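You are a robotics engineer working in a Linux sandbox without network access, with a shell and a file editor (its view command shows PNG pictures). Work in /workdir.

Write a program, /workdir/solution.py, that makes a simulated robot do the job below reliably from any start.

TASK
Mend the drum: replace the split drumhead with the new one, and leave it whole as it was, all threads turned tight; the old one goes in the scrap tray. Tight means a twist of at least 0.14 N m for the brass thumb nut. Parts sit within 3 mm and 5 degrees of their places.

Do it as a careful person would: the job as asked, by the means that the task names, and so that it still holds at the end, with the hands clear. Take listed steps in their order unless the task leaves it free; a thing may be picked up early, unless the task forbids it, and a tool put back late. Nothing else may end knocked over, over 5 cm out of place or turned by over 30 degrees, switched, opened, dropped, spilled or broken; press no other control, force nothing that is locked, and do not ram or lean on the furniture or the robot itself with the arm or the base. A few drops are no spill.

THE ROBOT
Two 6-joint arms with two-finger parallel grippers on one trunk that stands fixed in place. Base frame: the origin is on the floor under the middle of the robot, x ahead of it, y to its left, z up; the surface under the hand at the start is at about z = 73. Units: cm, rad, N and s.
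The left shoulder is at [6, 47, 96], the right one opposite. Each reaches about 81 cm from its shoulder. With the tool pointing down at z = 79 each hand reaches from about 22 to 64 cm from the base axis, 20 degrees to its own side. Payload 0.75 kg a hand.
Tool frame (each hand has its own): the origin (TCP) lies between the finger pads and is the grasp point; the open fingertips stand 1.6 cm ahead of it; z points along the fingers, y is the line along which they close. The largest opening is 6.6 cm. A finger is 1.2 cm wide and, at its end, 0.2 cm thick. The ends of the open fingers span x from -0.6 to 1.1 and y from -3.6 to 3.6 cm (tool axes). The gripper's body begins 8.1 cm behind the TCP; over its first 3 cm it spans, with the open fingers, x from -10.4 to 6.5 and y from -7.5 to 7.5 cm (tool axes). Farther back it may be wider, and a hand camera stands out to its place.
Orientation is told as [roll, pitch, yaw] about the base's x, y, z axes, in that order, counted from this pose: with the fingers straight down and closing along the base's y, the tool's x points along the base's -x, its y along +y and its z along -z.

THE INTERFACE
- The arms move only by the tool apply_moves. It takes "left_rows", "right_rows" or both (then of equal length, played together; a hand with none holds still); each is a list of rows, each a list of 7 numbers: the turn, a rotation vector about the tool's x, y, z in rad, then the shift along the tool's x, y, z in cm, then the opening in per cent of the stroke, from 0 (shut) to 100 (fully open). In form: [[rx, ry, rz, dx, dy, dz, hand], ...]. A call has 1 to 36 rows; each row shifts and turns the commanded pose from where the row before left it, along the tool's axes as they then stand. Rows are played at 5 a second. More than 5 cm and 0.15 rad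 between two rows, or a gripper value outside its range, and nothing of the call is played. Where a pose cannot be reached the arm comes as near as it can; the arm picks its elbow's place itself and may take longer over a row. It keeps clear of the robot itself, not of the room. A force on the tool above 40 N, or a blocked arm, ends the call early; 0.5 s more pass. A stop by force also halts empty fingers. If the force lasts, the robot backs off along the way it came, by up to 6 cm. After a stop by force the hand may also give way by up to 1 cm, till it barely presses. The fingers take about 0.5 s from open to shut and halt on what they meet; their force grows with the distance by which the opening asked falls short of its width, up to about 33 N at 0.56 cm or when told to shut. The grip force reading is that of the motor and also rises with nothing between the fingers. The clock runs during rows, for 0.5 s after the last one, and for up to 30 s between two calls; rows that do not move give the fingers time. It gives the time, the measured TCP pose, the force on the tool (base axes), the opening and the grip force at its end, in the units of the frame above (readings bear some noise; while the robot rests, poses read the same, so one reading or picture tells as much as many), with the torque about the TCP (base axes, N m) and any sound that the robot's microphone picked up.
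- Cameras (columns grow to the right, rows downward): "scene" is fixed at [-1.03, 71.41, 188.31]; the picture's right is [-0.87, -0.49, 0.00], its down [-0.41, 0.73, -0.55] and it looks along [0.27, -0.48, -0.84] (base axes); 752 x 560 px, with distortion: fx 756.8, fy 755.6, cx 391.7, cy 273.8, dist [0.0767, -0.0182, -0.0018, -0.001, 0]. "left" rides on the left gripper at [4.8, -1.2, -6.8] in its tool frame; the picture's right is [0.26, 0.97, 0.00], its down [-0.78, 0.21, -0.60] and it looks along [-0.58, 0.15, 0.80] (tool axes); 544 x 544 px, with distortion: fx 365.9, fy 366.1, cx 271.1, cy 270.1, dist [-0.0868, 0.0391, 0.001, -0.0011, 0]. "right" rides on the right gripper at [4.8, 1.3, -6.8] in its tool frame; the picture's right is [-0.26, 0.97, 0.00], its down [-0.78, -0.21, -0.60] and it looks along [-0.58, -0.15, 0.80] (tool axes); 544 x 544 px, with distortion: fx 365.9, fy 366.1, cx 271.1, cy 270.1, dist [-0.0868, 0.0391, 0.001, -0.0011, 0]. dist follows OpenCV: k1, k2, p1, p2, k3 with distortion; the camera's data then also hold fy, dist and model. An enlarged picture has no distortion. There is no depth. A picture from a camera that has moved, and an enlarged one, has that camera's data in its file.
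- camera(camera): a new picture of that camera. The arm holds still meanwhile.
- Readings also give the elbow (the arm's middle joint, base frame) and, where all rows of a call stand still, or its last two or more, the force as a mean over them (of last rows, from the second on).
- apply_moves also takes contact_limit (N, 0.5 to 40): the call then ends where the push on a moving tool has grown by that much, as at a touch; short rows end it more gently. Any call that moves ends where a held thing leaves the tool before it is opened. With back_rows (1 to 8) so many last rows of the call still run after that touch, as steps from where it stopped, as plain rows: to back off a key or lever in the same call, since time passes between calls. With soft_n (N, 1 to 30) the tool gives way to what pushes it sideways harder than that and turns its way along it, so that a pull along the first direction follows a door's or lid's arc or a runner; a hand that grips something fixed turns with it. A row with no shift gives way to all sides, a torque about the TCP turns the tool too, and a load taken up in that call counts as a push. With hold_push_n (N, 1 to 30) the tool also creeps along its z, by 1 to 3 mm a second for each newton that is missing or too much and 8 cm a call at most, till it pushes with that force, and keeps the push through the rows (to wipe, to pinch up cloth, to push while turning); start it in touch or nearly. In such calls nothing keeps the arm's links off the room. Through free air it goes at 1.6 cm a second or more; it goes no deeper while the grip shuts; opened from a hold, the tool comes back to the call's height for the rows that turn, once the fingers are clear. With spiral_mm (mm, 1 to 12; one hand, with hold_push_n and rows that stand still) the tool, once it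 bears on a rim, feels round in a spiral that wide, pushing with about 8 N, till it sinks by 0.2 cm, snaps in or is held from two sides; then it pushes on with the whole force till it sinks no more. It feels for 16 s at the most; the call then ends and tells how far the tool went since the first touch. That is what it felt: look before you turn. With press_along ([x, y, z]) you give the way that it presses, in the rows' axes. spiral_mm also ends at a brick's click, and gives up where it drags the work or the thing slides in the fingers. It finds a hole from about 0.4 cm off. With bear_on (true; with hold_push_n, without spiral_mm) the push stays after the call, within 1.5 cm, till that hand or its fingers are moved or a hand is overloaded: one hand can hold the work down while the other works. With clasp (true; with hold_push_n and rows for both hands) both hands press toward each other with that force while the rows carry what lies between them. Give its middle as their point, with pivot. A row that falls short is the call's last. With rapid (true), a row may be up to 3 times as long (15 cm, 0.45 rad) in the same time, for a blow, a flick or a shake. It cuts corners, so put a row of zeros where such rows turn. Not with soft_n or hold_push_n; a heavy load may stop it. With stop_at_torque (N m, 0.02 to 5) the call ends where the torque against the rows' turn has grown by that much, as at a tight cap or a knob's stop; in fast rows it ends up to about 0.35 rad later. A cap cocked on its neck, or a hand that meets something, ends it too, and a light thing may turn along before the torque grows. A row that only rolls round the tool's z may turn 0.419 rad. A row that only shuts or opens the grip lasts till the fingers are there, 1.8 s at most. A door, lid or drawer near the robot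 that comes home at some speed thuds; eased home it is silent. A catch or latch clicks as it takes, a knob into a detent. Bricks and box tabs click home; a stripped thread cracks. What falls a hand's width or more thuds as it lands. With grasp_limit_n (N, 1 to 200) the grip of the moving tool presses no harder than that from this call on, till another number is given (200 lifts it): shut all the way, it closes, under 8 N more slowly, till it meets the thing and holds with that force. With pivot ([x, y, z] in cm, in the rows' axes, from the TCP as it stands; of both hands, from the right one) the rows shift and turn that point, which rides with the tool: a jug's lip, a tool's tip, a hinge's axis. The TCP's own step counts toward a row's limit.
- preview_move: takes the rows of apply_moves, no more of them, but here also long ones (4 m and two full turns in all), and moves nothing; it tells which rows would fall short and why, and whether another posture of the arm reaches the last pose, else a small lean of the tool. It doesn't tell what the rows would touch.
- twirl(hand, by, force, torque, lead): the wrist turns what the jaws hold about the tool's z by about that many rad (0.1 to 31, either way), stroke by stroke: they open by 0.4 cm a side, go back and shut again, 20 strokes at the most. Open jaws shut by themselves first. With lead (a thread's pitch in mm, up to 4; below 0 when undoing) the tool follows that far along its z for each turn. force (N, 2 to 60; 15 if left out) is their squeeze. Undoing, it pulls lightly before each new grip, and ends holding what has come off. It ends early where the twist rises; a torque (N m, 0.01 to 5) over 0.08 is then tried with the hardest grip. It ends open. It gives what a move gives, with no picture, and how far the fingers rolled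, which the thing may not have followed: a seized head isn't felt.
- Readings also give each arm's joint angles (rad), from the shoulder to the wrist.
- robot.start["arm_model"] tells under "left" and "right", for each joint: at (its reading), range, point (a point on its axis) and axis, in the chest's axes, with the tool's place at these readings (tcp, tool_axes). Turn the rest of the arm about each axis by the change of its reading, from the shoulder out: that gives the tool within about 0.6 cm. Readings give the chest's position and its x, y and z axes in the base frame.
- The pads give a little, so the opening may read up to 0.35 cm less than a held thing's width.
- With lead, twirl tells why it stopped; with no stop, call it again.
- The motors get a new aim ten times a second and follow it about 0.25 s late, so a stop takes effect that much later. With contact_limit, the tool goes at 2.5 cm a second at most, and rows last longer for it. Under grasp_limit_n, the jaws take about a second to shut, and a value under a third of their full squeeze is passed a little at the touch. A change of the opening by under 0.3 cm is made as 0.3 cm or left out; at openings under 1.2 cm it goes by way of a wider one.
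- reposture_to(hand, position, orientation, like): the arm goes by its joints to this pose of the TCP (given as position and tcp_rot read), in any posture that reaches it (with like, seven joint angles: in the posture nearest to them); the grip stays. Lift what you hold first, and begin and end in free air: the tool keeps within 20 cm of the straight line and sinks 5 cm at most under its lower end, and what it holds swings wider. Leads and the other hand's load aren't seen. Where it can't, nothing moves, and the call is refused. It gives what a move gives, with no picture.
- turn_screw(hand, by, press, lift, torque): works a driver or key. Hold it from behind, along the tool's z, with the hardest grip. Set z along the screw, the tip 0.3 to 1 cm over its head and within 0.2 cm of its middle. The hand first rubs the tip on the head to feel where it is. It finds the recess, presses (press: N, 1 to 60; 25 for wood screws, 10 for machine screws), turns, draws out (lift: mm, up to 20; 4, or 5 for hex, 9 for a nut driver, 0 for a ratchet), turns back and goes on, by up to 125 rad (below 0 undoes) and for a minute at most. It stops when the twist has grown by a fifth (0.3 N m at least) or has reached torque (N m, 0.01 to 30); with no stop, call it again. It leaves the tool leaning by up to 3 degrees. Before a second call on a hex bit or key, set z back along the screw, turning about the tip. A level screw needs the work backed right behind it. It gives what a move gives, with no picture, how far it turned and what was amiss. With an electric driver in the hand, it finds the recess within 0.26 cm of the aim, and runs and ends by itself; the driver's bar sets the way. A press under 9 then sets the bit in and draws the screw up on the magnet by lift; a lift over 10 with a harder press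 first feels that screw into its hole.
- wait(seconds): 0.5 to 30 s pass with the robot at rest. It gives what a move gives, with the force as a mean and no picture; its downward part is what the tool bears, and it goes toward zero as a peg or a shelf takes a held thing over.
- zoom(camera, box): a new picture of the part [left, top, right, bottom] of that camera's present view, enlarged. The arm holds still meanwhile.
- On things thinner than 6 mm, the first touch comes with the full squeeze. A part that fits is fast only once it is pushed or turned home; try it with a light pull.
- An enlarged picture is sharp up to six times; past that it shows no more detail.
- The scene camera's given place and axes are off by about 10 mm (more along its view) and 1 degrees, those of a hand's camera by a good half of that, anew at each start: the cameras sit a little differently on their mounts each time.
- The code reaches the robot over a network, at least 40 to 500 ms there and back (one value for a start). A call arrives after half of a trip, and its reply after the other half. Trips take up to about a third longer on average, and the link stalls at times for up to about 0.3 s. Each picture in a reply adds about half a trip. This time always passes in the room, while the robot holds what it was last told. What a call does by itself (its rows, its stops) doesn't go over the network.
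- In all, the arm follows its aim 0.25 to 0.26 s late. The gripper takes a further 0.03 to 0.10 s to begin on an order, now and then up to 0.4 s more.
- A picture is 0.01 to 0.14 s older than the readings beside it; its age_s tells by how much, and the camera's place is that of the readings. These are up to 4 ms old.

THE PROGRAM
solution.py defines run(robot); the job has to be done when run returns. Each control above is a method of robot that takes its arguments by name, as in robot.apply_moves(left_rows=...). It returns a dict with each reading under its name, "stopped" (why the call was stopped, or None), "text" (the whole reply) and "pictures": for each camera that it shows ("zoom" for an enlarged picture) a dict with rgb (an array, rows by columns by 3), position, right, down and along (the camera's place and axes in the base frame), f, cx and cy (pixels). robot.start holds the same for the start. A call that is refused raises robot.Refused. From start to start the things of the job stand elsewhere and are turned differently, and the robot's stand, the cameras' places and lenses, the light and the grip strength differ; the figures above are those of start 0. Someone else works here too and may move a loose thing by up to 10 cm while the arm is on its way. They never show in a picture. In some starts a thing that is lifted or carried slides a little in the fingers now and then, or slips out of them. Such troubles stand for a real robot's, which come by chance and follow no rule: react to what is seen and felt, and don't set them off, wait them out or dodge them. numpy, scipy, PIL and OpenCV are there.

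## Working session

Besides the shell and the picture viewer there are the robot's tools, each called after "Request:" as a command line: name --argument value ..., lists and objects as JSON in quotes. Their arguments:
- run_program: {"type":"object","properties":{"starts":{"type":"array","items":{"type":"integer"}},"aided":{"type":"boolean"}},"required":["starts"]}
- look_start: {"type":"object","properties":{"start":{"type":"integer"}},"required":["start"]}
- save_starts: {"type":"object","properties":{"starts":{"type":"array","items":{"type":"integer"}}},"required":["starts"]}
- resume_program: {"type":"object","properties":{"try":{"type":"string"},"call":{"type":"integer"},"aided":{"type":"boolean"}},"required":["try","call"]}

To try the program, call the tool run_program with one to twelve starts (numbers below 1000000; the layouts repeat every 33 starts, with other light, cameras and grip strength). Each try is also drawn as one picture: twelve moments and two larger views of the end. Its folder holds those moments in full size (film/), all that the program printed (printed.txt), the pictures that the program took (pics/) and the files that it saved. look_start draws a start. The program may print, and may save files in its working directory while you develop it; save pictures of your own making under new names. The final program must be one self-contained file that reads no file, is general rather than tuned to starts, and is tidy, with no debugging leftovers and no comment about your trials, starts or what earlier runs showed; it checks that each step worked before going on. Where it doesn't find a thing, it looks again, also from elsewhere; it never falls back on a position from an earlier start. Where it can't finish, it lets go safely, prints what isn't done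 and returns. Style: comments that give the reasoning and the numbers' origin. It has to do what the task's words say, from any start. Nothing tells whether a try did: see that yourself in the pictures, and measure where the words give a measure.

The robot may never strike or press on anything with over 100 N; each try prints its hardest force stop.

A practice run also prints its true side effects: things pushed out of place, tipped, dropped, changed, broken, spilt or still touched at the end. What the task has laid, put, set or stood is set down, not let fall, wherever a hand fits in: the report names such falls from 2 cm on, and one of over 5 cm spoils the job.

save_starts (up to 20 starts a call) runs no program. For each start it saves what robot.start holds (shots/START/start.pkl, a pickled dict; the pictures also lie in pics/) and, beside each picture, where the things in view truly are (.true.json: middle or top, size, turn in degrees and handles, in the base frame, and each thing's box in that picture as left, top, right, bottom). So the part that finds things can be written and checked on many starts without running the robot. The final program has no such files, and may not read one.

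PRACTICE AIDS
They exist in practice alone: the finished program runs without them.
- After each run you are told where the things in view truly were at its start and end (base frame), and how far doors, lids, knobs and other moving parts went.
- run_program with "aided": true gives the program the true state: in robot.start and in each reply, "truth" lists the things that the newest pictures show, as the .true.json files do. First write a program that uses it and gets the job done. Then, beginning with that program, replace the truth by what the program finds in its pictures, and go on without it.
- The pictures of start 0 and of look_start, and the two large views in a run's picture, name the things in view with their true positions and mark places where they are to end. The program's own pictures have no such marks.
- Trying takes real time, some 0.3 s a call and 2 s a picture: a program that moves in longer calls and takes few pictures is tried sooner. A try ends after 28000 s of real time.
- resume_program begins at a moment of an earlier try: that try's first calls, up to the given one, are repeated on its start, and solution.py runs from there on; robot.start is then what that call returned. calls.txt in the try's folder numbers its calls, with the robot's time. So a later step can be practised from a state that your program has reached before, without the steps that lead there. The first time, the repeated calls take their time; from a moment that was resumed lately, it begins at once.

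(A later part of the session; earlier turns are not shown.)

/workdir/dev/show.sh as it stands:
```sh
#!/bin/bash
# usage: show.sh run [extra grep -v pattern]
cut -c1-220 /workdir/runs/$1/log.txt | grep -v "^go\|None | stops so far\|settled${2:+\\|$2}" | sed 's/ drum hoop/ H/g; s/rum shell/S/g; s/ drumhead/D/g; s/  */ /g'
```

Request:
run_program --starts '[33,34,35,36,37,38,39,40,41,42,43,44]' --aided true

```text
start 33: the program ran to its end; ended at 2358 s after 1385 calls; force stops 0; side effects: none; picture: runs/057_start33/film.png
truly, at the start (base frame, cm): blue drum shell middle [44.0, -3.1, 76.2], turned -99.0 degrees; drum hoop middle [44.1, -3.1, 79.0], turned -99.0 degrees; new drumhead middle [41.1, -32.4, 77.5], turned -70.0 degrees; brass thumb nut middle [47.8, -12.8, 79.5], turned -99.0 degrees; brass thumb nut middle [54.3, -4.7, 79.5], turned -99.0 degrees; brass thumb nut middle [50.5, 5.0, 79.5], turned -99.0 degrees; brass thumb nut middle [40.3, 6.6, 79.5], turned -99.0 degrees; brass thumb nut middle [33.8, -1.5, 79.5], turned -99.0 degrees; brass thumb nut middle [37.6, -11.2, 79.5], turned -99.0 degrees; split drumhead middle [44.0, -3.1, 78.0], turned -99.0 degrees; drum scrap top [33.4, 27.5, 73.4], turned -78.0 degrees; scrap tray middle [33.4, 27.5, 74.4], turned -78.0 degrees; drum leaflet middle [70.9, 8.7, 86.3], turned -93.0 degrees
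truly, at the end (base frame, cm): blue drum shell middle [49.8, -1.6, 76.2], turned -78.0 degrees; drum hoop middle [49.7, -1.4, 79.3], turned -78.0 degrees; new drumhead middle [49.7, -1.5, 78.4], turned -100.0 degrees; brass thumb nut middle [52.4, -21.5, 74.2], turned -42.0 degrees; brass thumb nut middle [50.1, 26.6, 74.2], turned -83.0 degrees; brass thumb nut middle [53.0, 8.3, 79.4], turned 78.0 degrees; brass thumb nut middle [42.8, 6.2, 79.5], turned -123.0 degrees; brass thumb nut middle [39.6, -3.7, 80.1], turned -24.0 degrees; brass thumb nut middle [48.0, -20.4, 74.1], turned -54.0 degrees; split drumhead middle [33.1, 25.9, 74.1], turned 17.0 degrees; drum scrap top [33.4, 27.5, 73.4], turned -78.0 degrees; round wooden rest middle [41.1, -32.4, 75.5], turned -70.0 degrees; scrap tray middle [33.4, 27.5, 74.4], turned -78.0 degrees
Stopped: a nut does not go on. Not done: put the nuts back; tighten the nuts; put the drum back in its place; clear the hands.

start 34: the program ran to its end; ended at 1980 s after 1200 calls; force stops 0; side effects: none; picture: runs/057_start34/film.png
truly, at the start (base frame, cm): blue drum shell middle [41.1, -4.1, 76.2], turned -79.0 degrees; drum hoop middle [41.1, -4.1, 79.0], turned -79.0 degrees; new drumhead middle [49.4, -30.1, 77.5], turned -89.0 degrees; brass thumb nut middle [47.9, -11.9, 79.5], turned -79.0 degrees; brass thumb nut middle [51.3, -2.1, 79.5], turned -79.0 degrees; brass thumb nut middle [44.4, 5.8, 79.5], turned -79.0 degrees; brass thumb nut middle [34.2, 3.7, 79.5], turned -79.0 degrees; brass thumb nut middle [30.9, -6.1, 79.5], turned -79.0 degrees; brass thumb nut middle [37.7, -13.9, 79.5], turned -79.0 degrees; split drumhead middle [41.1, -4.1, 78.0], turned -79.0 degrees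; drum scrap top [44.1, 23.1, 73.4], turned -81.0 degrees; scrap tray middle [44.1, 23.1, 74.4], turned -81.0 degrees
truly, at the end (base frame, cm): blue drum shell middle [41.1, -4.2, 76.2], turned -81.0 degrees; drum hoop middle [41.2, -4.3, 78.9], turned -81.0 degrees; new drumhead middle [41.2, -4.3, 78.0], turned -29.0 degrees; brass thumb nut middle [47.7, -12.2, 79.5], turned -75.0 degrees; brass thumb nut middle [51.4, -2.5, 79.5], turned -37.0 degrees; brass thumb nut middle [44.9, 5.6, 79.5], turned -84.0 degrees; brass thumb nut middle [34.6, 3.9, 79.5], turned 168.0 degrees; brass thumb nut middle [30.9, -5.8, 79.5], turned -173.0 degrees; brass thumb nut middle [37.4, -13.9, 79.5], turned -106.0 degrees; split drumhead middle [43.8, 22.5, 74.1], turned 17.0 degrees; drum scrap top [44.1, 23.1, 73.4], turned -81.0 degrees; round wooden rest middle [49.4, -30.1, 75.5], turned -89.0 degrees; scrap tray middle [44.1, 23.1, 74.4], turned -81.0 degrees
The drum is mended.

start 35: the program ran to its end; ended at 909 s after 453 calls; force stops 0; side effects: drum nut on the floor; picture: runs/057_start35/film.png
truly, at the start (base frame, cm): blue drum shell middle [46.2, -15.1, 76.2], turned -116.0 degrees; drum hoop middle [46.2, -15.1, 79.0], turned -116.0 degrees; new drumhead middle [37.1, -44.5, 77.5], turned -104.0 degrees; brass thumb nut middle [47.0, -25.4, 79.5], turned -116.0 degrees; brass thumb nut middle [55.6, -19.6, 79.5], turned -116.0 degrees; brass thumb nut middle [54.8, -9.2, 79.5], turned -116.0 degrees; brass thumb nut middle [45.4, -4.7, 79.5], turned -116.0 degrees; brass thumb nut middle [36.8, -10.5, 79.5], turned -116.0 degrees; brass thumb nut middle [37.6, -20.9, 79.5], turned -116.0 degrees; split drumhead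 middle [46.2, -15.1, 78.0], turned -116.0 degrees; drum scrap top [41.3, 24.8, 73.4], turned -88.0 degrees; scrap tray middle [41.3, 24.8, 74.4], turned -88.0 degrees
truly, at the end (base frame, cm): blue drum shell middle [29.9, -39.7, 76.2], turned -115.0 degrees; drum hoop middle [29.8, -39.7, 79.1], turned -114.0 degrees; new drumhead middle [38.9, -53.6, 77.5], turned -86.0 degrees; brass thumb nut middle [46.1, -35.0, 74.2], turned -128.0 degrees; brass thumb nut middle [56.1, -33.0, 74.2], turned -83.0 degrees; brass thumb nut middle [38.4, -33.7, 79.5], turned -115.0 degrees; brass thumb nut middle [28.9, -29.4, 80.0], turned -48.0 degrees; brass thumb nut middle [29.1, -5.0, 74.2], turned 67.0 degrees; split drumhead middle [29.8, -39.7, 78.1], turned -115.0 degrees; drum scrap top [41.3, 24.8, 73.4], turned -88.0 degrees; round wooden rest middle [38.0, -51.0, 75.5], turned -100.0 degrees; scrap tray middle [41.3, 24.8, 74.4], turned -88.0 degrees
Stopped: a stray nut could not be stood up. Not done: take the nuts off; make room for the hands; lift the hoop off; lay the split head in the scrap tray; seat the new head; put the hoop back; put the nuts back; tighten the nuts; put the drum back in its place; clear the hands.

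start 36: the program ran to its end; ended at 2407 s after 1281 calls; force stops 0; side effects: none; picture: runs/057_start36/film.png
truly, at the start (base frame, cm): blue drum shell middle [44.1, -7.5, 76.2], turned -86.0 degrees; drum hoop middle [44.1, -7.5, 79.0], turned -86.0 degrees; new drumhead middle [37.9, -32.6, 77.5], turned -115.0 degrees; brass thumb nut middle [49.9, -16.1, 79.5], turned -86.0 degrees; brass thumb nut middle [54.4, -6.8, 79.5], turned -86.0 degrees; brass thumb nut middle [48.6, 1.8, 79.5], turned -86.0 degrees; brass thumb nut middle [38.2, 1.1, 79.5], turned -86.0 degrees; brass thumb nut middle [33.7, -8.2, 79.5], turned -86.0 degrees; brass thumb nut middle [39.5, -16.8, 79.5], turned -86.0 degrees; split drumhead middle [44.1, -7.5, 78.0], turned -86.0 degrees; drum scrap top [38.0, 30.3, 73.4], turned -92.0 degrees; scrap tray middle [38.0, 30.3, 74.4], turned -92.0 degrees
truly, at the end (base frame, cm): blue drum shell middle [44.6, -7.6, 76.2], turned -149.0 degrees; drum hoop middle [44.5, -7.7, 78.9], turned -149.0 degrees; new drumhead middle [44.5, -7.7, 78.0], turned 151.0 degrees; brass thumb nut middle [49.9, -16.6, 79.5], turned 54.0 degrees; brass thumb nut middle [55.0, -7.5, 79.5], turned -15.0 degrees; brass thumb nut middle [49.7, 1.5, 79.5], turned 171.0 degrees; brass thumb nut middle [39.3, 1.3, 79.5], turned 31.0 degrees; brass thumb nut middle [34.2, -7.8, 79.5], turned -179.0 degrees; brass thumb nut middle [39.5, -16.7, 79.5], turned -50.0 degrees; split drumhead middle [38.1, 28.9, 74.1], turned 34.0 degrees; drum scrap top [38.1, 30.9, 73.4], turned -93.0 degrees; round wooden rest middle [38.0, -32.5, 75.5], turned -115.0 degrees; scrap tray middle [38.1, 30.9, 74.4], turned -93.0 degrees
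The drum is mended.

start 37: the program ran to its end; ended at 1609 s after 832 calls; force stops 0; side effects: none; picture: runs/057_start37/film.png
truly, at the start (base frame, cm): blue drum shell middle [36.6, -9.4, 76.2], turned -71.0 degrees; drum hoop middle [36.6, -9.4, 79.0], turned -71.0 degrees; new drumhead middle [41.8, -38.7, 77.5], turned -112.0 degrees; brass thumb nut middle [44.4, -16.3, 79.5], turned -71.0 degrees; brass thumb nut middle [46.5, -6.1, 79.5], turned -71.0 degrees; brass thumb nut middle [38.7, 0.8, 79.5], turned -71.0 degrees; brass thumb nut middle [28.8, -2.6, 79.5], turned -71.0 degrees; brass thumb nut middle [26.8, -12.8, 79.5], turned -71.0 degrees; brass thumb nut middle [34.6, -19.6, 79.5], turned -71.0 degrees; split drumhead middle [36.6, -9.4, 78.0], turned -71.0 degrees; drum scrap top [54.8, 24.2, 73.4], turned -109.0 degrees
truly, at the end (base frame, cm): blue drum shell middle [36.9, -13.2, 76.2], turned -72.0 degrees; drum hoop middle [37.0, -13.1, 79.0], turned -72.0 degrees; new drumhead middle [37.0, -13.1, 78.0], turned -70.0 degrees; brass thumb nut middle [44.6, -20.2, 79.5], turned 154.0 degrees; brass thumb nut middle [46.8, -10.0, 79.5], turned 117.0 degrees; brass thumb nut middle [29.7, 0.5, 74.1], turned -147.0 degrees; brass thumb nut middle [30.0, -19.0, 74.1], turned -19.0 degrees; brass thumb nut middle [28.7, -17.6, 74.2], turned 92.0 degrees; brass thumb nut middle [34.7, -23.3, 79.5], turned 102.0 degrees; split drumhead middle [56.4, 24.9, 74.1], turned 95.0 degrees; drum scrap top [54.8, 24.2, 73.4], turned -109.0 degrees; round wooden rest middle [42.0, -39.4, 75.5], turned -114.0 degrees
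Stopped: a nut has got lost. Not done: put the nuts back; tighten the nuts; put the drum back in its place; clear the hands.

start 38: the program ran to its end; ended at 2280 s after 1186 calls; force stops 0; side effects: none; picture: runs/057_start38/film.png
truly, at the start (base frame, cm): blue drum shell middle [43.4, -0.6, 76.2], turned -70.0 degrees; drum hoop middle [43.4, -0.6, 79.0], turned -70.0 degrees; new drumhead middle [45.7, -33.0, 77.5], turned -79.0 degrees; brass thumb nut middle [51.4, -7.3, 79.5], turned -70.0 degrees; brass thumb nut middle [53.2, 3.0, 79.5], turned -70.0 degrees; brass thumb nut middle [45.3, 9.7, 79.5], turned -70.0 degrees; brass thumb nut middle [35.5, 6.1, 79.5], turned -70.0 degrees; brass thumb nut middle [33.7, -4.1, 79.5], turned -70.0 degrees; brass thumb nut middle [41.6, -10.8, 79.5], turned -70.0 degrees; split drumhead middle [43.4, -0.6, 78.0], turned -70.0 degrees; drum scrap top [42.7, 30.6, 73.4], turned -64.0 degrees; scrap tray middle [42.7, 30.6, 74.4], turned -64.0 degrees; drum leaflet middle [71.3, 11.5, 86.3], turned -84.0 degrees
truly, at the end (base frame, cm): blue drum shell middle [42.9, -0.1, 76.2], turned -68.0 degrees; drum hoop middle [42.9, -0.2, 78.9], turned -68.0 degrees; new drumhead middle [42.8, -0.1, 78.0], turned 49.0 degrees; brass thumb nut middle [51.0, -6.6, 79.5], turned -50.0 degrees; brass thumb nut middle [52.5, 3.7, 79.5], turned -78.0 degrees; brass thumb nut middle [44.4, 10.2, 79.5], turned -77.0 degrees; brass thumb nut middle [34.7, 6.3, 79.5], turned -138.0 degrees; brass thumb nut middle [33.2, -4.0, 79.5], turned 165.0 degrees; brass thumb nut middle [41.4, -10.4, 79.5], turned -104.0 degrees; split drumhead middle [43.1, 29.2, 74.1], turned -121.0 degrees; drum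 scrap top [42.7, 30.6, 73.4], turned -64.0 degrees; round wooden rest middle [45.7, -33.0, 75.5], turned -79.0 degrees; scrap tray middle [42.7, 30.6, 74.4], turned -64.0 degrees
The drum is mended.

start 39: the program ran to its end; ended at 2069 s after 1128 calls; force stops 0; side effects: none; picture: runs/057_start39/film.png
truly, at the start (base frame, cm): blue drum shell middle [39.8, -9.4, 76.2], turned -113.0 degrees; drum hoop middle [39.8, -9.4, 79.0], turned -113.0 degrees; new drumhead middle [45.0, -38.2, 77.5], turned -72.0 degrees; brass thumb nut middle [41.1, -19.8, 79.5], turned -113.0 degrees; brass thumb nut middle [49.4, -13.5, 79.5], turned -113.0 degrees; brass thumb nut middle [48.1, -3.2, 79.5], turned -113.0 degrees; brass thumb nut middle [38.5, 0.9, 79.5], turned -113.0 degrees; brass thumb nut middle [30.2, -5.4, 79.5], turned -113.0 degrees; brass thumb nut middle [31.5, -15.7, 79.5], turned -113.0 degrees; split drumhead middle [39.8, -9.4, 78.0], turned -113.0 degrees; drum scrap top [39.5, 26.1, 73.4], turned -81.0 degrees; scrap tray middle [39.5, 26.1, 74.4], turned -81.0 degrees; drum leaflet middle [71.6, -18.9, 86.3], turned -76.0 degrees
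truly, at the end (base frame, cm): blue drum shell middle [36.3, -4.9, 76.2], turned -56.0 degrees; drum hoop middle [36.5, -4.9, 79.0], turned -56.0 degrees; new drumhead middle [36.4, -4.9, 78.0], turned -13.0 degrees; brass thumb nut middle [45.7, -9.5, 79.5], turned 24.0 degrees; brass thumb nut middle [45.0, 0.9, 79.5], turned -73.0 degrees; brass thumb nut middle [35.6, 5.5, 79.5], turned 134.0 degrees; brass thumb nut middle [27.0, -0.3, 79.6], turned 172.0 degrees; brass thumb nut middle [27.7, -10.7, 79.6], turned 111.0 degrees; brass thumb nut middle [37.1, -15.3, 79.6], turned 47.0 degrees; split drumhead middle [39.7, 23.9, 74.1], turned -73.0 degrees; drum scrap top [39.5, 26.1, 73.4], turned -81.0 degrees; round wooden rest middle [45.0, -38.2, 75.5], turned -72.0 degrees; scrap tray middle [39.5, 26.1, 74.4], turned -81.0 degrees
Stopped: a stud is not to be seen from close by. Not done: put the nuts back; tighten the nuts; put the drum back in its place; clear the hands.

start 40: the program ran to its end; ended at 1810 s after 941 calls; force stops 0; side effects: drum nut on the floor; picture: runs/057_start40/film.png
truly, at the start (base frame, cm): blue drum shell middle [41.8, -7.2, 76.2], turned -54.0 degrees; drum hoop middle [41.8, -7.2, 79.0], turned -54.0 degrees; new drumhead middle [44.8, -36.9, 77.5], turned -97.0 degrees; brass thumb nut middle [51.3, -11.4, 79.5], turned -54.0 degrees; brass thumb nut middle [50.2, -1.0, 79.5], turned -54.0 degrees; brass thumb nut middle [40.7, 3.2, 79.5], turned -54.0 degrees; brass thumb nut middle [32.3, -2.9, 79.5], turned -54.0 degrees; brass thumb nut middle [33.4, -13.3, 79.5], turned -54.0 degrees; brass thumb nut middle [42.9, -17.5, 79.5], turned -54.0 degrees; split drumhead middle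 [41.8, -7.2, 78.0], turned -54.0 degrees; drum scrap top [53.7, 26.8, 73.4], turned -105.0 degrees
truly, at the end (base frame, cm): blue drum shell middle [28.7, 5.8, 76.2], turned 68.0 degrees; drum hoop middle [28.6, 5.8, 79.0], turned 68.0 degrees; new drumhead middle [28.5, 5.8, 78.0], turned 170.0 degrees; brass thumb nut middle [27.1, 16.1, 79.5], turned 136.0 degrees; brass thumb nut middle [19.0, 9.6, 79.6], turned 77.0 degrees; brass thumb nut middle [30.2, -4.5, 79.5], turned 147.0 degrees; brass thumb nut middle [38.3, 2.0, 79.5], turned -135.0 degrees; brass thumb nut middle [36.8, 12.3, 79.5], turned 21.0 degrees; split drumhead middle [53.7, 26.9, 74.1], turned 19.0 degrees; drum scrap top [53.7, 26.8, 73.4], turned -105.0 degrees; round wooden rest middle [44.8, -36.9, 75.5], turned -97.0 degrees
Stopped: a nut has got lost. Not done: put the nuts back; tighten the nuts; put the drum back in its place; clear the hands.

start 41: the program ran to its end; ended at 2253 s after 1445 calls; force stops 0; side effects: none; picture: runs/057_start41/film.png
truly, at the start (base frame, cm): blue drum shell middle [39.5, -15.7, 76.2], turned -63.0 degrees; drum hoop middle [39.5, -15.7, 79.0], turned -63.0 degrees; new drumhead middle [41.2, -45.0, 77.5], turned -115.0 degrees; brass thumb nut middle [48.2, -21.4, 79.5], turned -63.0 degrees; brass thumb nut middle [48.8, -11.1, 79.5], turned -63.0 degrees; brass thumb nut middle [40.1, -5.3, 79.5], turned -63.0 degrees; brass thumb nut middle [30.8, -10.0, 79.5], turned -63.0 degrees; brass thumb nut middle [30.2, -20.4, 79.5], turned -63.0 degrees; brass thumb nut middle [38.9, -26.1, 79.5], turned -63.0 degrees; split drumhead middle [39.5, -15.7, 78.0], turned -63.0 degrees; drum scrap top [34.9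, 19.8, 73.4], turned -91.0 degrees; scrap tray middle [34.9, 19.8, 74.4], turned -91.0 degrees; drum leaflet middle [70.5, -27.3, 86.3], turned -92.0 degrees
truly, at the end (base frame, cm): blue drum shell middle [28.9, -27.0, 76.2], turned -84.0 degrees; drum hoop middle [29.0, -26.9, 78.9], turned -84.0 degrees; new drumhead middle [29.0, -27.0, 78.0], turned -144.0 degrees; brass thumb nut middle [35.0, -35.4, 79.5], turned -75.0 degrees; brass thumb nut middle [39.2, -25.9, 79.5], turned -22.0 degrees; brass thumb nut middle [33.1, -17.5, 79.5], turned 180.0 degrees; brass thumb nut middle [22.7, -18.6, 79.5], turned -123.0 degrees; brass thumb nut middle [18.6, -28.2, 79.5], turned 116.0 degrees; brass thumb nut middle [24.7, -36.5, 79.6], turned -53.0 degrees; split drumhead middle [34.2, 18.3, 74.1], turned -34.0 degrees; drum scrap top [34.9, 19.8, 73.4], turned -91.0 degrees; round wooden rest middle [41.2, -45.0, 75.5], turned -115.0 degrees; scrap tray middle [34.9, 19.8, 74.4], turned -91.0 degrees
Stopped: a nut does not get tight. Not done: tighten the nuts; put the drum back in its place; clear the hands.

start 42: the program ran to its end; ended at 2087 s after 1326 calls; force stops 0; side effects: none; picture: runs/057_start42/film.png
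truly, at the start (base frame, cm): blue drum shell middle [40.2, -2.8, 76.2], turned -136.0 degrees; drum hoop middle [40.2, -2.8, 79.0], turned -136.0 degrees; new drumhead middle [39.4, -34.8, 77.5], turned -59.0 degrees; brass thumb nut middle [37.4, -12.8, 79.5], turned -136.0 degrees; brass thumb nut middle [47.4, -10.2, 79.5], turned -136.0 degrees; brass thumb nut middle [50.2, -0.2, 79.5], turned -136.0 degrees; brass thumb nut middle [43.0, 7.2, 79.5], turned -136.0 degrees; brass thumb nut middle [32.9, 4.6, 79.5], turned -136.0 degrees; brass thumb nut middle [30.1, -5.4, 79.5], turned -136.0 degrees; split drumhead middle [40.2, -2.8, 78.0], turned -136.0 degrees; drum scrap top [41.6, 31.0, 73.4], turned -120.0 degrees; scrap tray middle [41.6, 31.0, 74.4], turned -120.0 degrees
truly, at the end (base frame, cm): blue drum shell middle [29.0, -3.8, 76.2], turned 118.0 degrees; drum hoop middle [29.1, -3.7, 79.0], turned 119.0 degrees; new drumhead middle [29.1, -3.7, 78.0], turned -67.0 degrees; brass thumb nut middle [20.1, 1.7, 79.5], turned 168.0 degrees; brass thumb nut middle [19.8, -8.7, 79.5], turned -171.0 degrees; brass thumb nut middle [28.7, -14.2, 79.5], turned 125.0 degrees; brass thumb nut middle [35.4, 17.2, 74.2], turned -178.0 degrees; brass thumb nut middle [38.1, 1.2, 79.5], turned -157.0 degrees; brass thumb nut middle [29.2, 6.6, 79.5], turned -34.0 degrees; split drumhead middle [43.3, 31.8, 74.1], turned -85.0 degrees; round wooden rest middle [39.4, -34.8, 75.5], turned -59.0 degrees; scrap tray middle [41.6, 31.0, 74.4], turned -120.0 degrees
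Stopped: a nut does not go on. Not done: put the nuts back; tighten the nuts; put the drum back in its place; clear the hands.

start 43: the program ran to its end; ended at 2068 s after 1258 calls; force stops 1, the hardest at 63 N; side effects: none; picture: runs/057_start43/film.png
truly, at the start (base frame, cm): blue drum shell middle [43.9, -16.4, 76.2], turned -85.0 degrees; drum hoop middle [43.9, -16.4, 79.0], turned -85.0 degrees; new drumhead middle [40.2, -39.5, 77.5], turned -81.0 degrees; brass thumb nut middle [49.9, -24.9, 79.5], turned -85.0 degrees; brass thumb nut middle [54.3, -15.5, 79.5], turned -85.0 degrees; brass thumb nut middle [48.3, -7.0, 79.5], turned -85.0 degrees; brass thumb nut middle [37.9, -7.9, 79.5], turned -85.0 degrees; brass thumb nut middle [33.6, -17.4, 79.5], turned -85.0 degrees; brass thumb nut middle [39.6, -25.9, 79.5], turned -85.0 degrees; split drumhead middle [43.9, -16.4, 78.0], turned -85.0 degrees; drum scrap top [40.1, 11.5, 73.4], turned -66.0 degrees; scrap tray middle [40.1, 11.5, 74.4], turned -66.0 degrees
truly, at the end (base frame, cm): blue drum shell middle [43.4, -16.2, 76.2], turned -82.0 degrees; drum hoop middle [43.4, -16.1, 79.0], turned -83.0 degrees; new drumhead middle [43.5, -16.1, 78.0], turned 5.0 degrees; brass thumb nut middle [49.7, -24.5, 79.5], turned -121.0 degrees; brass thumb nut middle [53.7, -14.8, 79.5], turned -127.0 degrees; brass thumb nut middle [47.3, -6.6, 79.5], turned -35.0 degrees; brass thumb nut middle [37.0, -8.0, 79.5], turned -71.0 degrees; brass thumb nut middle [33.1, -17.6, 79.5], turned 16.0 degrees; brass thumb nut middle [39.4, -25.8, 79.5], turned -54.0 degrees; split drumhead middle [39.9, 9.6, 74.1], turned -87.0 degrees; drum scrap top [40.1, 11.5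, 73.4], turned -66.0 degrees; round wooden rest middle [38.9, -41.2, 75.5], turned -76.0 degrees
The drum is mended.

start 44: the program ran to its end; ended at 3218 s after 2290 calls; force stops 0; side effects: none; picture: runs/057_start44/film.png
truly, at the start (base frame, cm): blue drum shell middle [47.5, -3.8, 76.2], turned -132.0 degrees; drum hoop middle [47.5, -3.8, 79.0], turned -132.0 degrees; new drumhead middle [47.0, -32.1, 77.5], turned -92.0 degrees; brass thumb nut middle [45.4, -14.0, 79.5], turned -132.0 degrees; brass thumb nut middle [55.3, -10.8, 79.5], turned -132.0 degrees; brass thumb nut middle [57.4, -0.6, 79.5], turned -132.0 degrees; brass thumb nut middle [49.6, 6.3, 79.5], turned -132.0 degrees; brass thumb nut middle [39.8, 3.1, 79.5], turned -132.0 degrees; brass thumb nut middle [37.6, -7.1, 79.5], turned -132.0 degrees; split drumhead middle [47.5, -3.8, 78.0], turned -132.0 degrees; drum scrap top [55.7, 29.8, 73.4], turned -92.0 degrees
truly, at the end (base frame, cm): blue drum shell middle [46.4, 1.5, 76.2], turned -169.0 degrees; drum hoop middle [46.4, 1.5, 79.1], turned -169.0 degrees; new drumhead middle [46.4, 1.5, 78.1], turned 108.0 degrees; brass thumb nut middle [38.5, -5.3, 79.8], turned 9.0 degrees; brass thumb nut middle [48.3, -8.7, 79.8], turned 137.0 degrees; brass thumb nut middle [56.2, -1.9, 79.5], turned -67.0 degrees; brass thumb nut middle [54.2, 8.3, 79.4], turned -134.0 degrees; brass thumb nut middle [32.0, 8.7, 74.2], turned -129.0 degrees; brass thumb nut middle [36.5, 5.0, 79.8], turned 8.0 degrees; split drumhead middle [56.7, 32.1, 74.1], turned 35.0 degrees; drum scrap top [56.9, 32.3, 73.4], turned -96.0 degrees; round wooden rest middle [47.0, -32.1, 75.5], turned -92.0 degrees
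Stopped: a nut does not go on. Not done: put the nuts back; tighten the nuts; put the drum back in its place; clear the hands.
```

```bash
cd /workdir && cat > dev/nuts.sh <<'E'
#!/bin/bash
# compact view of the nuts-on phase
dev/show.sh $1 'close\|locate\|checkpoint\|] ear\|] stud\|held \[\|set down' | awk '/######## put the nuts back/{p=1} p' | sed 's/stopped in row//; s/the commanded pose is now the measured one//g; s/; H .*//' | cut -c1-${2:-150}
E
chmod +x dev/nuts.sh; dev/nuts.sh 057_start33 | grep -v "^run\|^ nut" | head -70
```

```text
######## put the nuts back 960.6
#### nut on 1 left 961.8
!! retrieve 1 [50.901 20.151 73. ]
[117] spot [50.901 20.151 73. ] [array([52.794, 12.083, 73. ])]
[118] go left [50.753 15.132 81.341] rise 0 1 2.0
[119] see nut [array([1.34, 0. , 0. ]), array([1.27, 3.14, 0. ])] [1.78 1.57 1.18] [53.48 12.29 73. ] [53.3, 12.2, 74.1] y-25.0 t90
stray grip left 1.5707963267948966 1.1780972450961724 1.1780972450961724 0.0 3.141592653589793 2.04 [53.0, 12.5, 76.2] y-21.0 t90
stray carried 2.04
stray set [42. 48. 73.] 1.5707963267948966
[121] spot [42. 48. 73.] [array([41.437, 47.253, 73. ])]
[122] go left [39.221 48.45 81.8 ] rise 0 1 2.0
[123] see nut [array([1.44, 0. , 0. ]), array([1.42, 3.14, 0. ])] [1.83 1.57 1.57] [41.87 47.85 73. ] [41.7, 47.6, 74.1] y2.0 t90
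stray grip left 1.5707963267948966 1.5707963267948966 1.5707963267948966 0.7 0 2.04 [41.7, 47.6, 76.9] y2.0 t90
stray carried 2.04
stray set [42. 48. 73.] 0.17079632679489665
[125] spot [42. 48. 73.] [array([42.083, 48.549, 73. ])]
[126] go left [39.638 49.861 81.801] rise 0 1 2.0
[127] see nut [array([1.88, 0. , 0. ]), array([1.66, 3.14, 0. ])] [1.88 0. 0. ] [42.15 48.59 73. ] [42.0, 49.0, 74.2] y-133.0 t0
#### nut on 1 left 1086.7
fetched 2.04 [42.1, 49.1, 77.2] y-132.0 t0
 call 629 apply_moves | None | the left tool went since the first touch: [-0.31, 0.43, -0.48]
sunk left [0. 0.] [-0.027 -0.176] h [1.112 0.632] [0.094 0.004 2.333]
on? [-0.112 0.079 0.587] [35.4, 2.5, 80.1] y-102.0 t0 [43.4, -4.2, 76.2] y-10.0 t0
on? [-0.095 -0.008 0.546] [35.8, 2.4, 80.0] y3.0 t0 [43.6, -4.4, 76.2] y-11.0 t0
#### nut on 3 right 1238.0
fetched 2.04 [29.4, -15.8, 77.3] y-138.0 t0
 call 715 apply_moves | None | the right tool went since the first touch: [-0.12, -0.04, -0.46]
sunk right [0. 0.] [ 0.102 -0.026] h [0.981 0.517] [0.06 0.001 2.425]
on? [0.153 0.146 0.556] [40.5, -14.1, 80.1] y-61.0 t0 [43.7, -4.3, 76.2] y-18.0 t0
on? [0.075 0.321 0.472] [40.4, -14.1, 80.1] y49.0 t0 [43.8, -4.3, 76.2] y-19.0 t0
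 call 725 apply_moves |  3 (right hand): the torque grew by the amount asked;  | stopped in row 3 (right hand): the torque grew by the amount asked; t
 call 733 apply_moves |  6 (right hand): the held thing left the tool;  | stopped in row 6 (right hand): the held thing left the tool; the commanded p
!! give up 3 0.0
#### nut on 3 right 1318.3
 call 752 apply_moves |  2 (right hand): the torque grew by the amount asked;  | stopped in row 2 (right hand): the torque grew by the amount asked; t
 call 758 apply_moves |  2 (right hand): the torque grew by the amount asked;  | stopped in row 2 (right hand): the torque grew by the amount asked; t
 call 763 apply_moves |  3 (right hand): the torque grew by the amount asked;  | stopped in row 3 (right hand): the torque grew by the amount asked; t
 call 768 apply_moves |  4 (right hand): the held thing left the tool;  | stopped in row 4 (right hand): the held thing left the tool; the commanded p
!! give up 3 0.0
#### nut on 3 right 1364.0
 call 789 apply_moves |  2 (right hand): the torque grew by the amount asked;  | stopped in row 2 (right hand): the torque grew by the amount asked; t
 call 794 apply_moves |  6 (right hand): the held thing left the tool;  | stopped in row 6 (right hand): the held thing left the tool; the commanded p
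!! give up 3 0.0
#### nut on 3 right 1397.2
 call 815 apply_moves |  3 (right hand): the torque grew by the amount asked;  | stopped in row 3 (right hand): the torque grew by the amount asked; t
!! give up 3 3.12
#### nut on 2 left 1429.4
fetched 2.04 [31.3, 11.3, 77.0] y-158.0 t0
 call 848 apply_moves | None | the left tool went since the first touch: [-0.03, 0.34, -0.42]
sunk left [0. 0.] [ 0.195 -0.093] h [1.109 0.695] [0.128 0.006 2.379]
on? [ 0.033 -0.042 0.691] [31.2, -1.7, 80.1] y-76.0 t0 [41.6, -0.9, 76.2] y-26.0 t0
on? [ 0.026 -0.11 0.582] [31.2, -1.9, 80.1] y29.0 t0 [41.5, -1.0, 76.2] y-25.0 t0
#### nut on 4 right 1566.2
fetched 2.04 [34.6, -19.6, 77.1] y-117.0 t0
 call 917 apply_moves | None | the right tool went since the first touch: [0.09, 0.03, -0.1]
sunk right [0. 0.] [0.02 0.082] h [1.054 0.926] [0.038 0.002 2.37 ]
 call 925 apply_moves | None | the right tool went since the first touch: [0.15, 0.0, -0.12]
sunk right [0. 0.] [0.022 0.022] h [0.987 0.868] [-0.001 -0.004 2.364]
 call 935 apply_moves | None | the right tool went since the first touch: [0.34, -0.33, -0.11]
sunk right [0.12 0. ] [ 0.044 -0.193] h [0.922 0.804] [-0.04 -0.015 2.39 ]
on? None [47.9, -10.2, 80.5] y-28.0 t3 [44.6, -0.7, 76.2] y-48.0 t0
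 call 951 apply_moves | None | the right tool went since the first touch: [0.12, 0.01, -0.06]
sunk right [0. 0.15] [ 0.01 -0.228] h [1.356 0.91 ] [-0.01 -0.001 2.602]
 call 960 apply_moves | None | the right tool went since the first touch: [0.23, 0.26, -0.11]
sunk right [ 0. -0.15] [0.114 0.007] h [1.046 0.921] [0.012 0.002 2.565]
stood [ 45.785 -23.008 73. ] [46.3, -22.7, 74.2] y-132.0 t0
#### nut on 4 right 1745.6
fetched 2.04 [46.0, -22.7, 76.8] y-132.0 t1
 call 994 apply_moves | None | the right tool went since the first touch: [0.12, -0.04, -0.02]
sunk right [0. 0.] [0.102 0.025] h [1.12 1.02] [0.077 0.007 2.42 ]
```

```bash
cd /workdir && dev/show.sh 057_start33 'close\|locate\|checkpoint\|] ear\|] stud\|held \[\|set down' | awk '/nut on 1 left 1086/{p=1} p' | sed 's/stopped in row.*//' | grep "^run\|^ nut\|####\|give" | head -48 | cut -c1-150; dev/show.sh 057_start33 | grep "^seat\|lowered\|^centre" | cut -c1-200
```

```text
#### nut on 1 left 1086.7
 nut 1 0.62 82 lift 0.626 in tool [0.416 0.457 1.594] [35.8, 2.4, 80.0] y16.0 t0 [43.6, -4.4, 76.2] y-11.0 t0
run 0.626 False 5.79 0.04 2.06 [36.0, 2.5, 79.9] y42.0 t0 S [43.7, -4.5, 76.2] y-12.0 t0 ; H [43.7, -4.6, 78.9] y-12.0 t0
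 nut 1 0.81 108 lift 0.567 in tool [ 0.11 -0.065 2.148] [36.0, 2.5, 79.9] y42.0 t0 [43.7, -4.5, 76.2] y-12.0 t0
run 0.567 False 5.79 -0.03 2.08 [36.0, 2.6, 79.8] y70.0 t0 S [43.6, -4.5, 76.2] y-13.0 t0 ; H [43.7, -4.5, 78.9] y-13.0 t0
 nut 1 0.81 108 lift 0.5 in tool [ 0.161 -0.087 2.309] [36.0, 2.6, 79.8] y70.0 t0 [43.6, -4.5, 76.2] y-13.0 t0
run 0.5 False 5.79 -0.02 2.06 [36.0, 2.7, 79.8] y98.0 t0 S [43.6, -4.4, 76.2] y-13.0 t0 ; H [43.7, -4.5, 78.9] y-13.0 t0
 nut 1 0.8 109 lift 0.425 in tool [ 0.104 -0.06 2.538] [36.0, 2.7, 79.8] y97.0 t0 [43.6, -4.4, 76.2] y-13.0 t0
run 0.425 False 5.79 -0.01 2.06 [36.0, 2.8, 79.7] y125.0 t0 S [43.6, -4.4, 76.2] y-13.0 t0 ; H [43.6, -4.5, 78.9] y-13.0 t0
 nut 1 0.86 109 lift 0.345 in tool [ 0.023 -0.04 2.611] [36.0, 2.8, 79.7] y125.0 t0 [43.6, -4.4, 76.2] y-13.0 t0
run 0.345 False 5.8 -0.01 2.06 [35.9, 2.7, 79.6] y153.0 t0 S [43.5, -4.4, 76.2] y-13.0 t0 ; H [43.6, -4.5, 79.0] y-13.0 t0
 nut 1 0.91 109 lift 0.262 in tool [-0.078 -0.053 2.722] [35.9, 2.7, 79.6] y153.0 t0 [43.5, -4.4, 76.2] y-13.0 t0
run 0.262 False 5.78 0.03 2.06 [36.3, 3.1, 79.5] y-176.0 t0 S [43.6, -4.2, 76.2] y-15.0 t0 ; H [43.7, -4.3, 79.0] y-15.0 t0
 nut 1 0.93 109 lift 0.17 in tool [ 0.157 -0.072 2.85 ] [36.3, 3.1, 79.5] y-176.0 t0 [43.6, -4.2, 76.2] y-15.0 t0
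run 0.17 False 5.78 0.02 2.06 [36.3, 3.2, 79.4] y-145.0 t0 S [43.6, -4.2, 76.2] y-15.0 t0 ; H [43.6, -4.2, 79.3] y-15.0 t2
 nut 1 0.97 109 lift 0.072 in tool [-0.081 -0.049 3.058] [36.2, 3.2, 79.4] y-146.0 t0 [43.6, -4.2, 76.2] y-15.0 t0
run 0.072 False 1.37 0.02 2.06 [36.0, 3.4, 79.4] y136.0 t0 S [43.3, -3.9, 76.2] y-15.0 t0 ; H [43.3, -4.0, 79.3] y-15.0 t3
#### nut on 3 right 1238.0
 nut 3 0.96 96 lift 0.599 in tool [-0.01 -0.249 1.968] [40.2, -14.0, 80.1] y47.0 t0 [43.7, -4.2, 76.2] y-20.0 t0
run 0.599 True 0.22 -0.11 2.1 [40.4, -14.0, 80.1] y29.0 t0 S [43.7, -4.1, 76.2] y-18.0 t0 ; H [43.6, -4.2, 79.3] y-18.0 t3
 nut 3 0.97 109 lift 0.594 in tool [0.283 0.125 2.121] [40.4, -14.0, 80.1] y30.0 t0 [43.7, -4.1, 76.2] y-18.0 t0
run 0.594 True 2.08 -0.01 0.0 [40.4, -12.5, 80.1] y27.0 t0 S [44.0, -2.8, 76.2] y-20.0 t0 ; H [43.9, -2.8, 79.3] y-20.0 t3
!! give up 3 0.0
#### nut on 3 right 1318.3
 nut 3 0.94 108 lift 0.558 in tool [0.001 0.05 2.704] [40.4, -12.5, 80.1] y27.0 t0 [44.0, -2.8, 76.2] y-20.0 t0
run 0.558 True 0.08 -0.15 2.1 [40.6, -12.6, 80.1] y31.0 t0 S [43.9, -2.8, 76.2] y-19.0 t0 ; H [43.9, -2.8, 79.3] y-19.0 t3
 nut 3 0.96 109 lift 0.557 in tool [0.314 0.035 2.195] [40.6, -12.6, 80.1] y31.0 t0 [43.9, -2.8, 76.2] y-19.0 t0
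run 0.557 True 0.1 -0.13 2.12 [40.7, -12.7, 80.1] y34.0 t0 S [43.9, -2.8, 76.2] y-18.0 t0 ; H [43.8, -2.8, 79.3] y-18.0 t3
 nut 3 0.98 109 lift 0.556 in tool [0.078 0.003 2.55 ] [40.7, -12.7, 80.1] y34.0 t0 [43.9, -2.8, 76.2] y-18.0 t0
run 0.556 True 0.17 -0.13 2.08 [40.5, -12.7, 80.1] y34.0 t0 S [43.8, -2.8, 76.2] y-18.0 t0 ; H [43.7, -2.9, 79.3] y-18.0 t3
 nut 3 0.97 109 lift 0.552 in tool [-0.062 -0.132 2.517] [40.5, -12.7, 80.1] y35.0 t0 [43.8, -2.9, 76.2] y-18.0 t0
run 0.552 True 1.49 -0.02 0.0 [39.8, -11.6, 80.1] y29.0 t0 S [43.8, -2.0, 76.2] y-23.0 t0 ; H [43.7, -2.1, 79.3] y-23.0 t3
!! give up 3 0.0
#### nut on 3 right 1364.0
 nut 3 0.96 108 lift 0.526 in tool [ 0.211 -0.046 2.557] [39.8, -11.6, 80.1] y29.0 t0 [43.8, -2.0, 76.2] y-23.0 t0
run 0.526 True 0.12 -0.12 2.08 [39.8, -11.7, 80.1] y39.0 t0 S [43.6, -2.0, 76.2] y-21.0 t0 ; H [43.5, -2.1, 79.3] y-21.0 t3
 nut 3 0.98 108 lift 0.525 in tool [-0.109 0.016 2.403] [39.8, -11.7, 80.1] y40.0 t0 [43.6, -2.0, 76.2] y-21.0 t0
run 0.525 True 1.94 -0.01 0.0 [39.7, -10.1, 80.1] y34.0 t0 S [44.2, -0.7, 76.2] y-26.0 t0 ; H [44.1, -0.8, 79.3] y-26.0 t3
!! give up 3 0.0
#### nut on 3 right 1397.2
 nut 3 0.98 109 lift 0.494 in tool [ 0.34 -0.008 2.501] [39.7, -10.1, 80.1] y34.0 t0 [44.2, -0.7, 76.2] y-26.0 t0
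run 0.494 True 0.39 -0.11 2.0 [39.1, -10.1, 80.1] y32.0 t0 S [44.0, -0.9, 76.2] y-28.0 t0 ; H [43.9, -1.0, 79.3] y-28.0 t3
 nut 3 0.99 92 lift 0.489 in tool [-0.918 -0.626 2.503] [39.1, -10.2, 80.1] y37.0 t0 [43.0, -0.6, 76.2] y-22.0 t0
!! give up 3 3.12
#### nut on 2 left 1429.4
 nut 2 0.95 108 lift 0.599 in tool [ 0.303 -0.178 1.855] [31.2, -1.9, 80.1] y29.0 t0 [41.5, -1.0, 76.2] y-25.0 t0
run 0.599 False 5.79 -0.01 2.06 [31.3, -1.7, 80.0] y58.0 t0 S [41.7, -0.9, 76.2] y-26.0 t0 ; H [41.6, -0.9, 79.3] y-26.0 t3
 nut 2 1.0 103 lift 0.507 in tool [-0.056 0.209 2.648] [31.4, -1.7, 80.0] y58.0 t0 [41.7, -0.9, 76.2] y-26.0 t0
centre 0.006957105029603819 [43.143 -4.733 78.627] D [43.5, -4.4, 78.0] y-32.0 t0 ; S [43.6, -4.5, 76.2] y-10.0 t0
lowered [ 0.011 -0.181 0.721 -0.007 0.001 -0.004] [ 9.8 9.7 -3.4] H [43.7, -4.4, 79.5] y-9.0 t0 ; S [43.7, -4.4, 76.2] y-9.0 t0 ; D [43.6, -4.3, 78.0] y-31.0 t0
seat 0.27 0.031 H [43.7, -4.5, 79.3] y-9.0 t2 ; D [43.6, -4.3, 78.0] y-31.0 t0 ; S [43.7, -4.4, 76.2] y-9.0 t0
seat -0.05 0.007 H [43.7, -4.4, 78.9] y-9.0 t0 ; D [43.6, -4.4, 78.0] y-31.0 t0 ; S [43.7, -4.4, 76.2] y-9.0 t0
```

```bash
cd /workdir && for s in 44 42; do echo "=== $s"; dev/nuts.sh 057_start$s 130 | grep -v "^ nut\|fetched\|call\|go " | awk '/^run/{if(!($3=="False" && $4>5 && $2>0.2)) print; next} {print}' | head -42 | sed 's/ S \[.*//'; done
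```

```text
=== 44
######## put the nuts back 940.3
#### nut on 1 right 941.3
sunk right [0. 0.] [-0.06 -0.007] h [1.079 0.609] [ 0.163 -0.015 2.457]
on? [-0.022 0.089 0.352] [36.4, -4.7, 80.1] y37.0 t0 [43.0, 3.4, 76.2] y21.0 t0
on? None [36.8, -4.5, 80.1] y142.0 t0 [43.3, 3.6, 76.2] y22.0 t0
run 0.163 False 5.77 0.0 2.07 [36.7, -5.0, 79.4] y-9.0 t0
#### nut on 0 left 1095.0
sunk left [0. 0.] [-0.065 0. ] h [1.13 0.38] [0.066 0.041 2.401]
on? [-0.009 0.191 0.419] [32.9, 4.8, 80.1] y48.0 t0 [43.0, 2.6, 76.2] y18.0 t0
on? [-0.099 -0.07 0.362] [33.1, 4.6, 80.0] y155.0 t0 [43.2, 2.5, 76.2] y18.0 t0
run 0.116 False 4.15 0.06 2.07 [34.0, 6.2, 79.5] y67.0 t0
#### nut on 5 left 1221.4
sunk left [0. 0.] [-0.015 0.21 ] h [0.79 0.269] [0.118 0.026 2.416]
stood [32.515 18.691 73. ] [32.5, 18.6, 74.2] y-9.0 t0
#### nut on 5 left 1309.1
sunk left [0. 0.] [0.059 0.23 ] h [0.763 0.763] [0.051 0.029 2.411]
on? [-0.316 0.01 0.894] [43.2, 15.4, 80.5] y89.0 t1 [45.5, 5.3, 76.2] y12.0 t0
on? [0.17 0.203 0.892] [43.6, 15.7, 80.5] y-167.0 t1 [45.5, 5.3, 76.2] y12.0 t0
!! give up 5 3.04
!! retrieve 5 [43.505 15.754 78.93 ]
[178] spot [43.505 15.754 73. ] [array([46.217, 18.204, 73. ])]
[180] see nut [array([1.29, 0. , 0. ]), array([1.5 , 3.14, 0. ])] [1.5 3.14 0. ] [46.79 17.92 73. ] [46.7, 18.0, 74.2] y49.0 t180
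stray grip left 3.141592653589793 0 1.7221749218854396 0.35 3.141592653589793 2.07 [47.1, 20.0, 76.0] y51.0 t177
stray carried 2.07
stray set [42. 48. 73.] 2.0915926535897933
[183] spot [42. 48. 73.] [array([41.853, 48.747, 73. ])]
[185] see nut [array([1.48, 0. , 0. ]), array([1.49, 3.14, 0. ])] [1.86 1.57 3.8 ] [41.93 48.7 73. ] [42.5, 48.9, 74.1] y127.0 t90
stray grip left 1.5707963267948966 3.796091123087667 3.796091123087667 0.7 0 2.03 [42.4, 48.9, 76.9] y127.0 t90
stray carried 2.03
stray set [42. 48. 73.] 0.17079632679489665
[188] spot [42. 48. 73.] [array([41.895, 47.997, 73. ])]
[190] see nut [array([1.83, 0. , 0. ]), array([1.66, 3.14, 0. ])] [1.83 0. 0. ] [41.9 47.98 73. ] [41.9, 47.8, 74.2] y167.0 t0
#### nut on 5 left 1450.6
sunk left [0. 0.] [-0.1 0.063] h [0.979 0.527] [0.137 0.022 2.457]
on? [-0.041 -0.044 0.648] [42.7, 15.5, 80.1] y-146.0 t0 [45.8, 5.6, 76.2] y17.0 t0
on? [ 0.051 -0.082 0.561] [43.1, 15.5, 80.0] y-39.0 t0 [45.9, 5.5, 76.2] y15.0 t0
run 0.495 True 3.79 -0.11 2.07 [43.3, 15.7, 80.1] y137.0 t1
run 0.431 True 0.89 -0.03 2.11 [43.4, 15.8, 79.9] y98.0 t0
run 0.412 True 0.11 -0.07 2.07 [43.4, 15.8, 79.9] y107.0 t0
run 0.404 True 0.18 -0.11 2.07 [43.5, 15.8, 79.9] y101.0 t0
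run 0.396 True 0.37 -0.11 2.11 [43.5, 15.8, 79.9] y92.0 t0
run 0.388 True 0.1 -0.07 2.07 [43.5, 15.9, 79.9] y108.0 t0
=== 42
######## put the nuts back 911.1
#### nut on 2 left 912.1
sunk left [0. 0.] [-0.115 0.176] h [1.043 0.6 ] [0.23 0.013 2.315]
on? [-0.017 0.071 0.604] [42.2, 5.5, 80.1] y-32.0 t0 [40.5, -4.7, 76.2] y170.0 t0
on? [0.026 0.098 0.455] [42.7, 5.4, 80.1] y71.0 t0 [40.5, -4.7, 76.2] y168.0 t0
run 0.158 False 5.79 0.0 2.08 [43.1, 5.6, 79.5] y-110.0 t0
#### nut on 0 right 1052.5
!! retrieve 0 [ 50.248 -20.05 73. ]
[132] spot [ 50.248 -20.05 73. ] [array([ 52.413, -15.329, 73. ])]
[134] see nut [array([1.65, 0. , 0. ]), array([1.87, 3.14, 0. ])] [1.87 3.14 0. ] [ 53.13 -15.09 73. ] [52.5, -15.1, 74.2] y166.0 
stray grip right 3.141592653589793 0 4.5365866149446985 0.7 3.141592653589793 2.08 [51.4, -15.6, 74.7] y166.0 t177
stray carried 2.08
stray set [ 42. -47. 73.] 1.741592653589793
[136] spot [ 42. -47. 73.] [array([ 42.156, -46.706, 73. ])]
[138] see nut [array([1.41, 0. , 0. ]), array([1.45, 3.14, 0. ])] [1.85 1.57 3.93] [ 42.27 -47.24 73. ] [42.2, -46.8, 74.1] y133.0
stray grip right 1.5707963267948966 3.926990816987241 3.926990816987241 0.7 0 2.05 [42.2, -47.0, 77.1] y133.0 t90
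stray carried 2.05
stray set [ 42. -47. 73.] 0.17079632679489665
[140] spot [ 42. -47. 73.] [array([ 41.874, -47.24 , 73. ])]
[142] see nut [array([1.9, 0. , 0. ]), array([1.65, 3.14, 0. ])] [1.9 0. 0. ] [ 41.99 -47.25 73. ] [41.5, -47.3, 74.2] y-15.0 t0
#### nut on 0 right 1150.8
stood [ 41.873 -46.899 73. ] [41.4, -46.9, 74.2] y-15.0 t0
#### nut on 0 right 1173.5
sunk right [0. 0.] [0.048 0.111] h [0.927 0.403] [ 0.025 -0.059 2.347]
on? [-0.085 0.173 0.446] [48.0, -11.4, 80.1] y115.0 t0 [40.5, -4.3, 76.2] y167.0 t0
on? [-0.234 -0.051 0.365] [47.8, -11.6, 80.0] y-140.0 t0 [40.4, -4.3, 76.2] y165.0 t0
run 0.106 False 3.48 0.06 2.08 [47.1, -12.3, 79.6] y169.0 t0
#### nut on 4 right 1290.4
sunk right [0. 0.] [-0.072 -0.013] h [0.929 0.489] [ 0.041 -0.059 2.377]
on? [-0.095 -0.034 0.497] [29.9, -6.7, 80.1] y-89.0 t0 [40.0, -4.2, 76.2] y164.0 t0
on? [-0.144 -0.22 0.433] [30.3, -7.2, 80.0] y13.0 t0 [40.3, -4.3, 76.2] y166.0 t0
!! give up 4 3.1
#### nut on 4 right 1345.4
run 0.176 True 0.25 -0.13 2.08 [30.1, -8.3, 79.5] y-142.0 t0
run 0.179 True 2.52 0.06 0.0 [29.8, -6.6, 79.5] y-153.0 t0
!! give up 4 0.0
#### nut on 5 right 1446.2
stood [ 41.038 -25.006 73. ] [40.4, -25.0, 74.2] y-175.0 t0
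#### nut on 5 right 1466.0
sunk right [0. 0.] [-0.033 0.065] h [0.93 0.408] [ 0.113 -0.072 2.489]
on? [-0.2 0.092 0.325] [35.6, -14.9, 80.1] y-118.0 t0 [40.2, -5.6, 76.2] y154.0 t0
on? [-0.294 -0.232 0.357] [35.7, -14.7, 80.0] y-13.0 t0 [40.3, -5.4, 76.2] y154.0 t0
```

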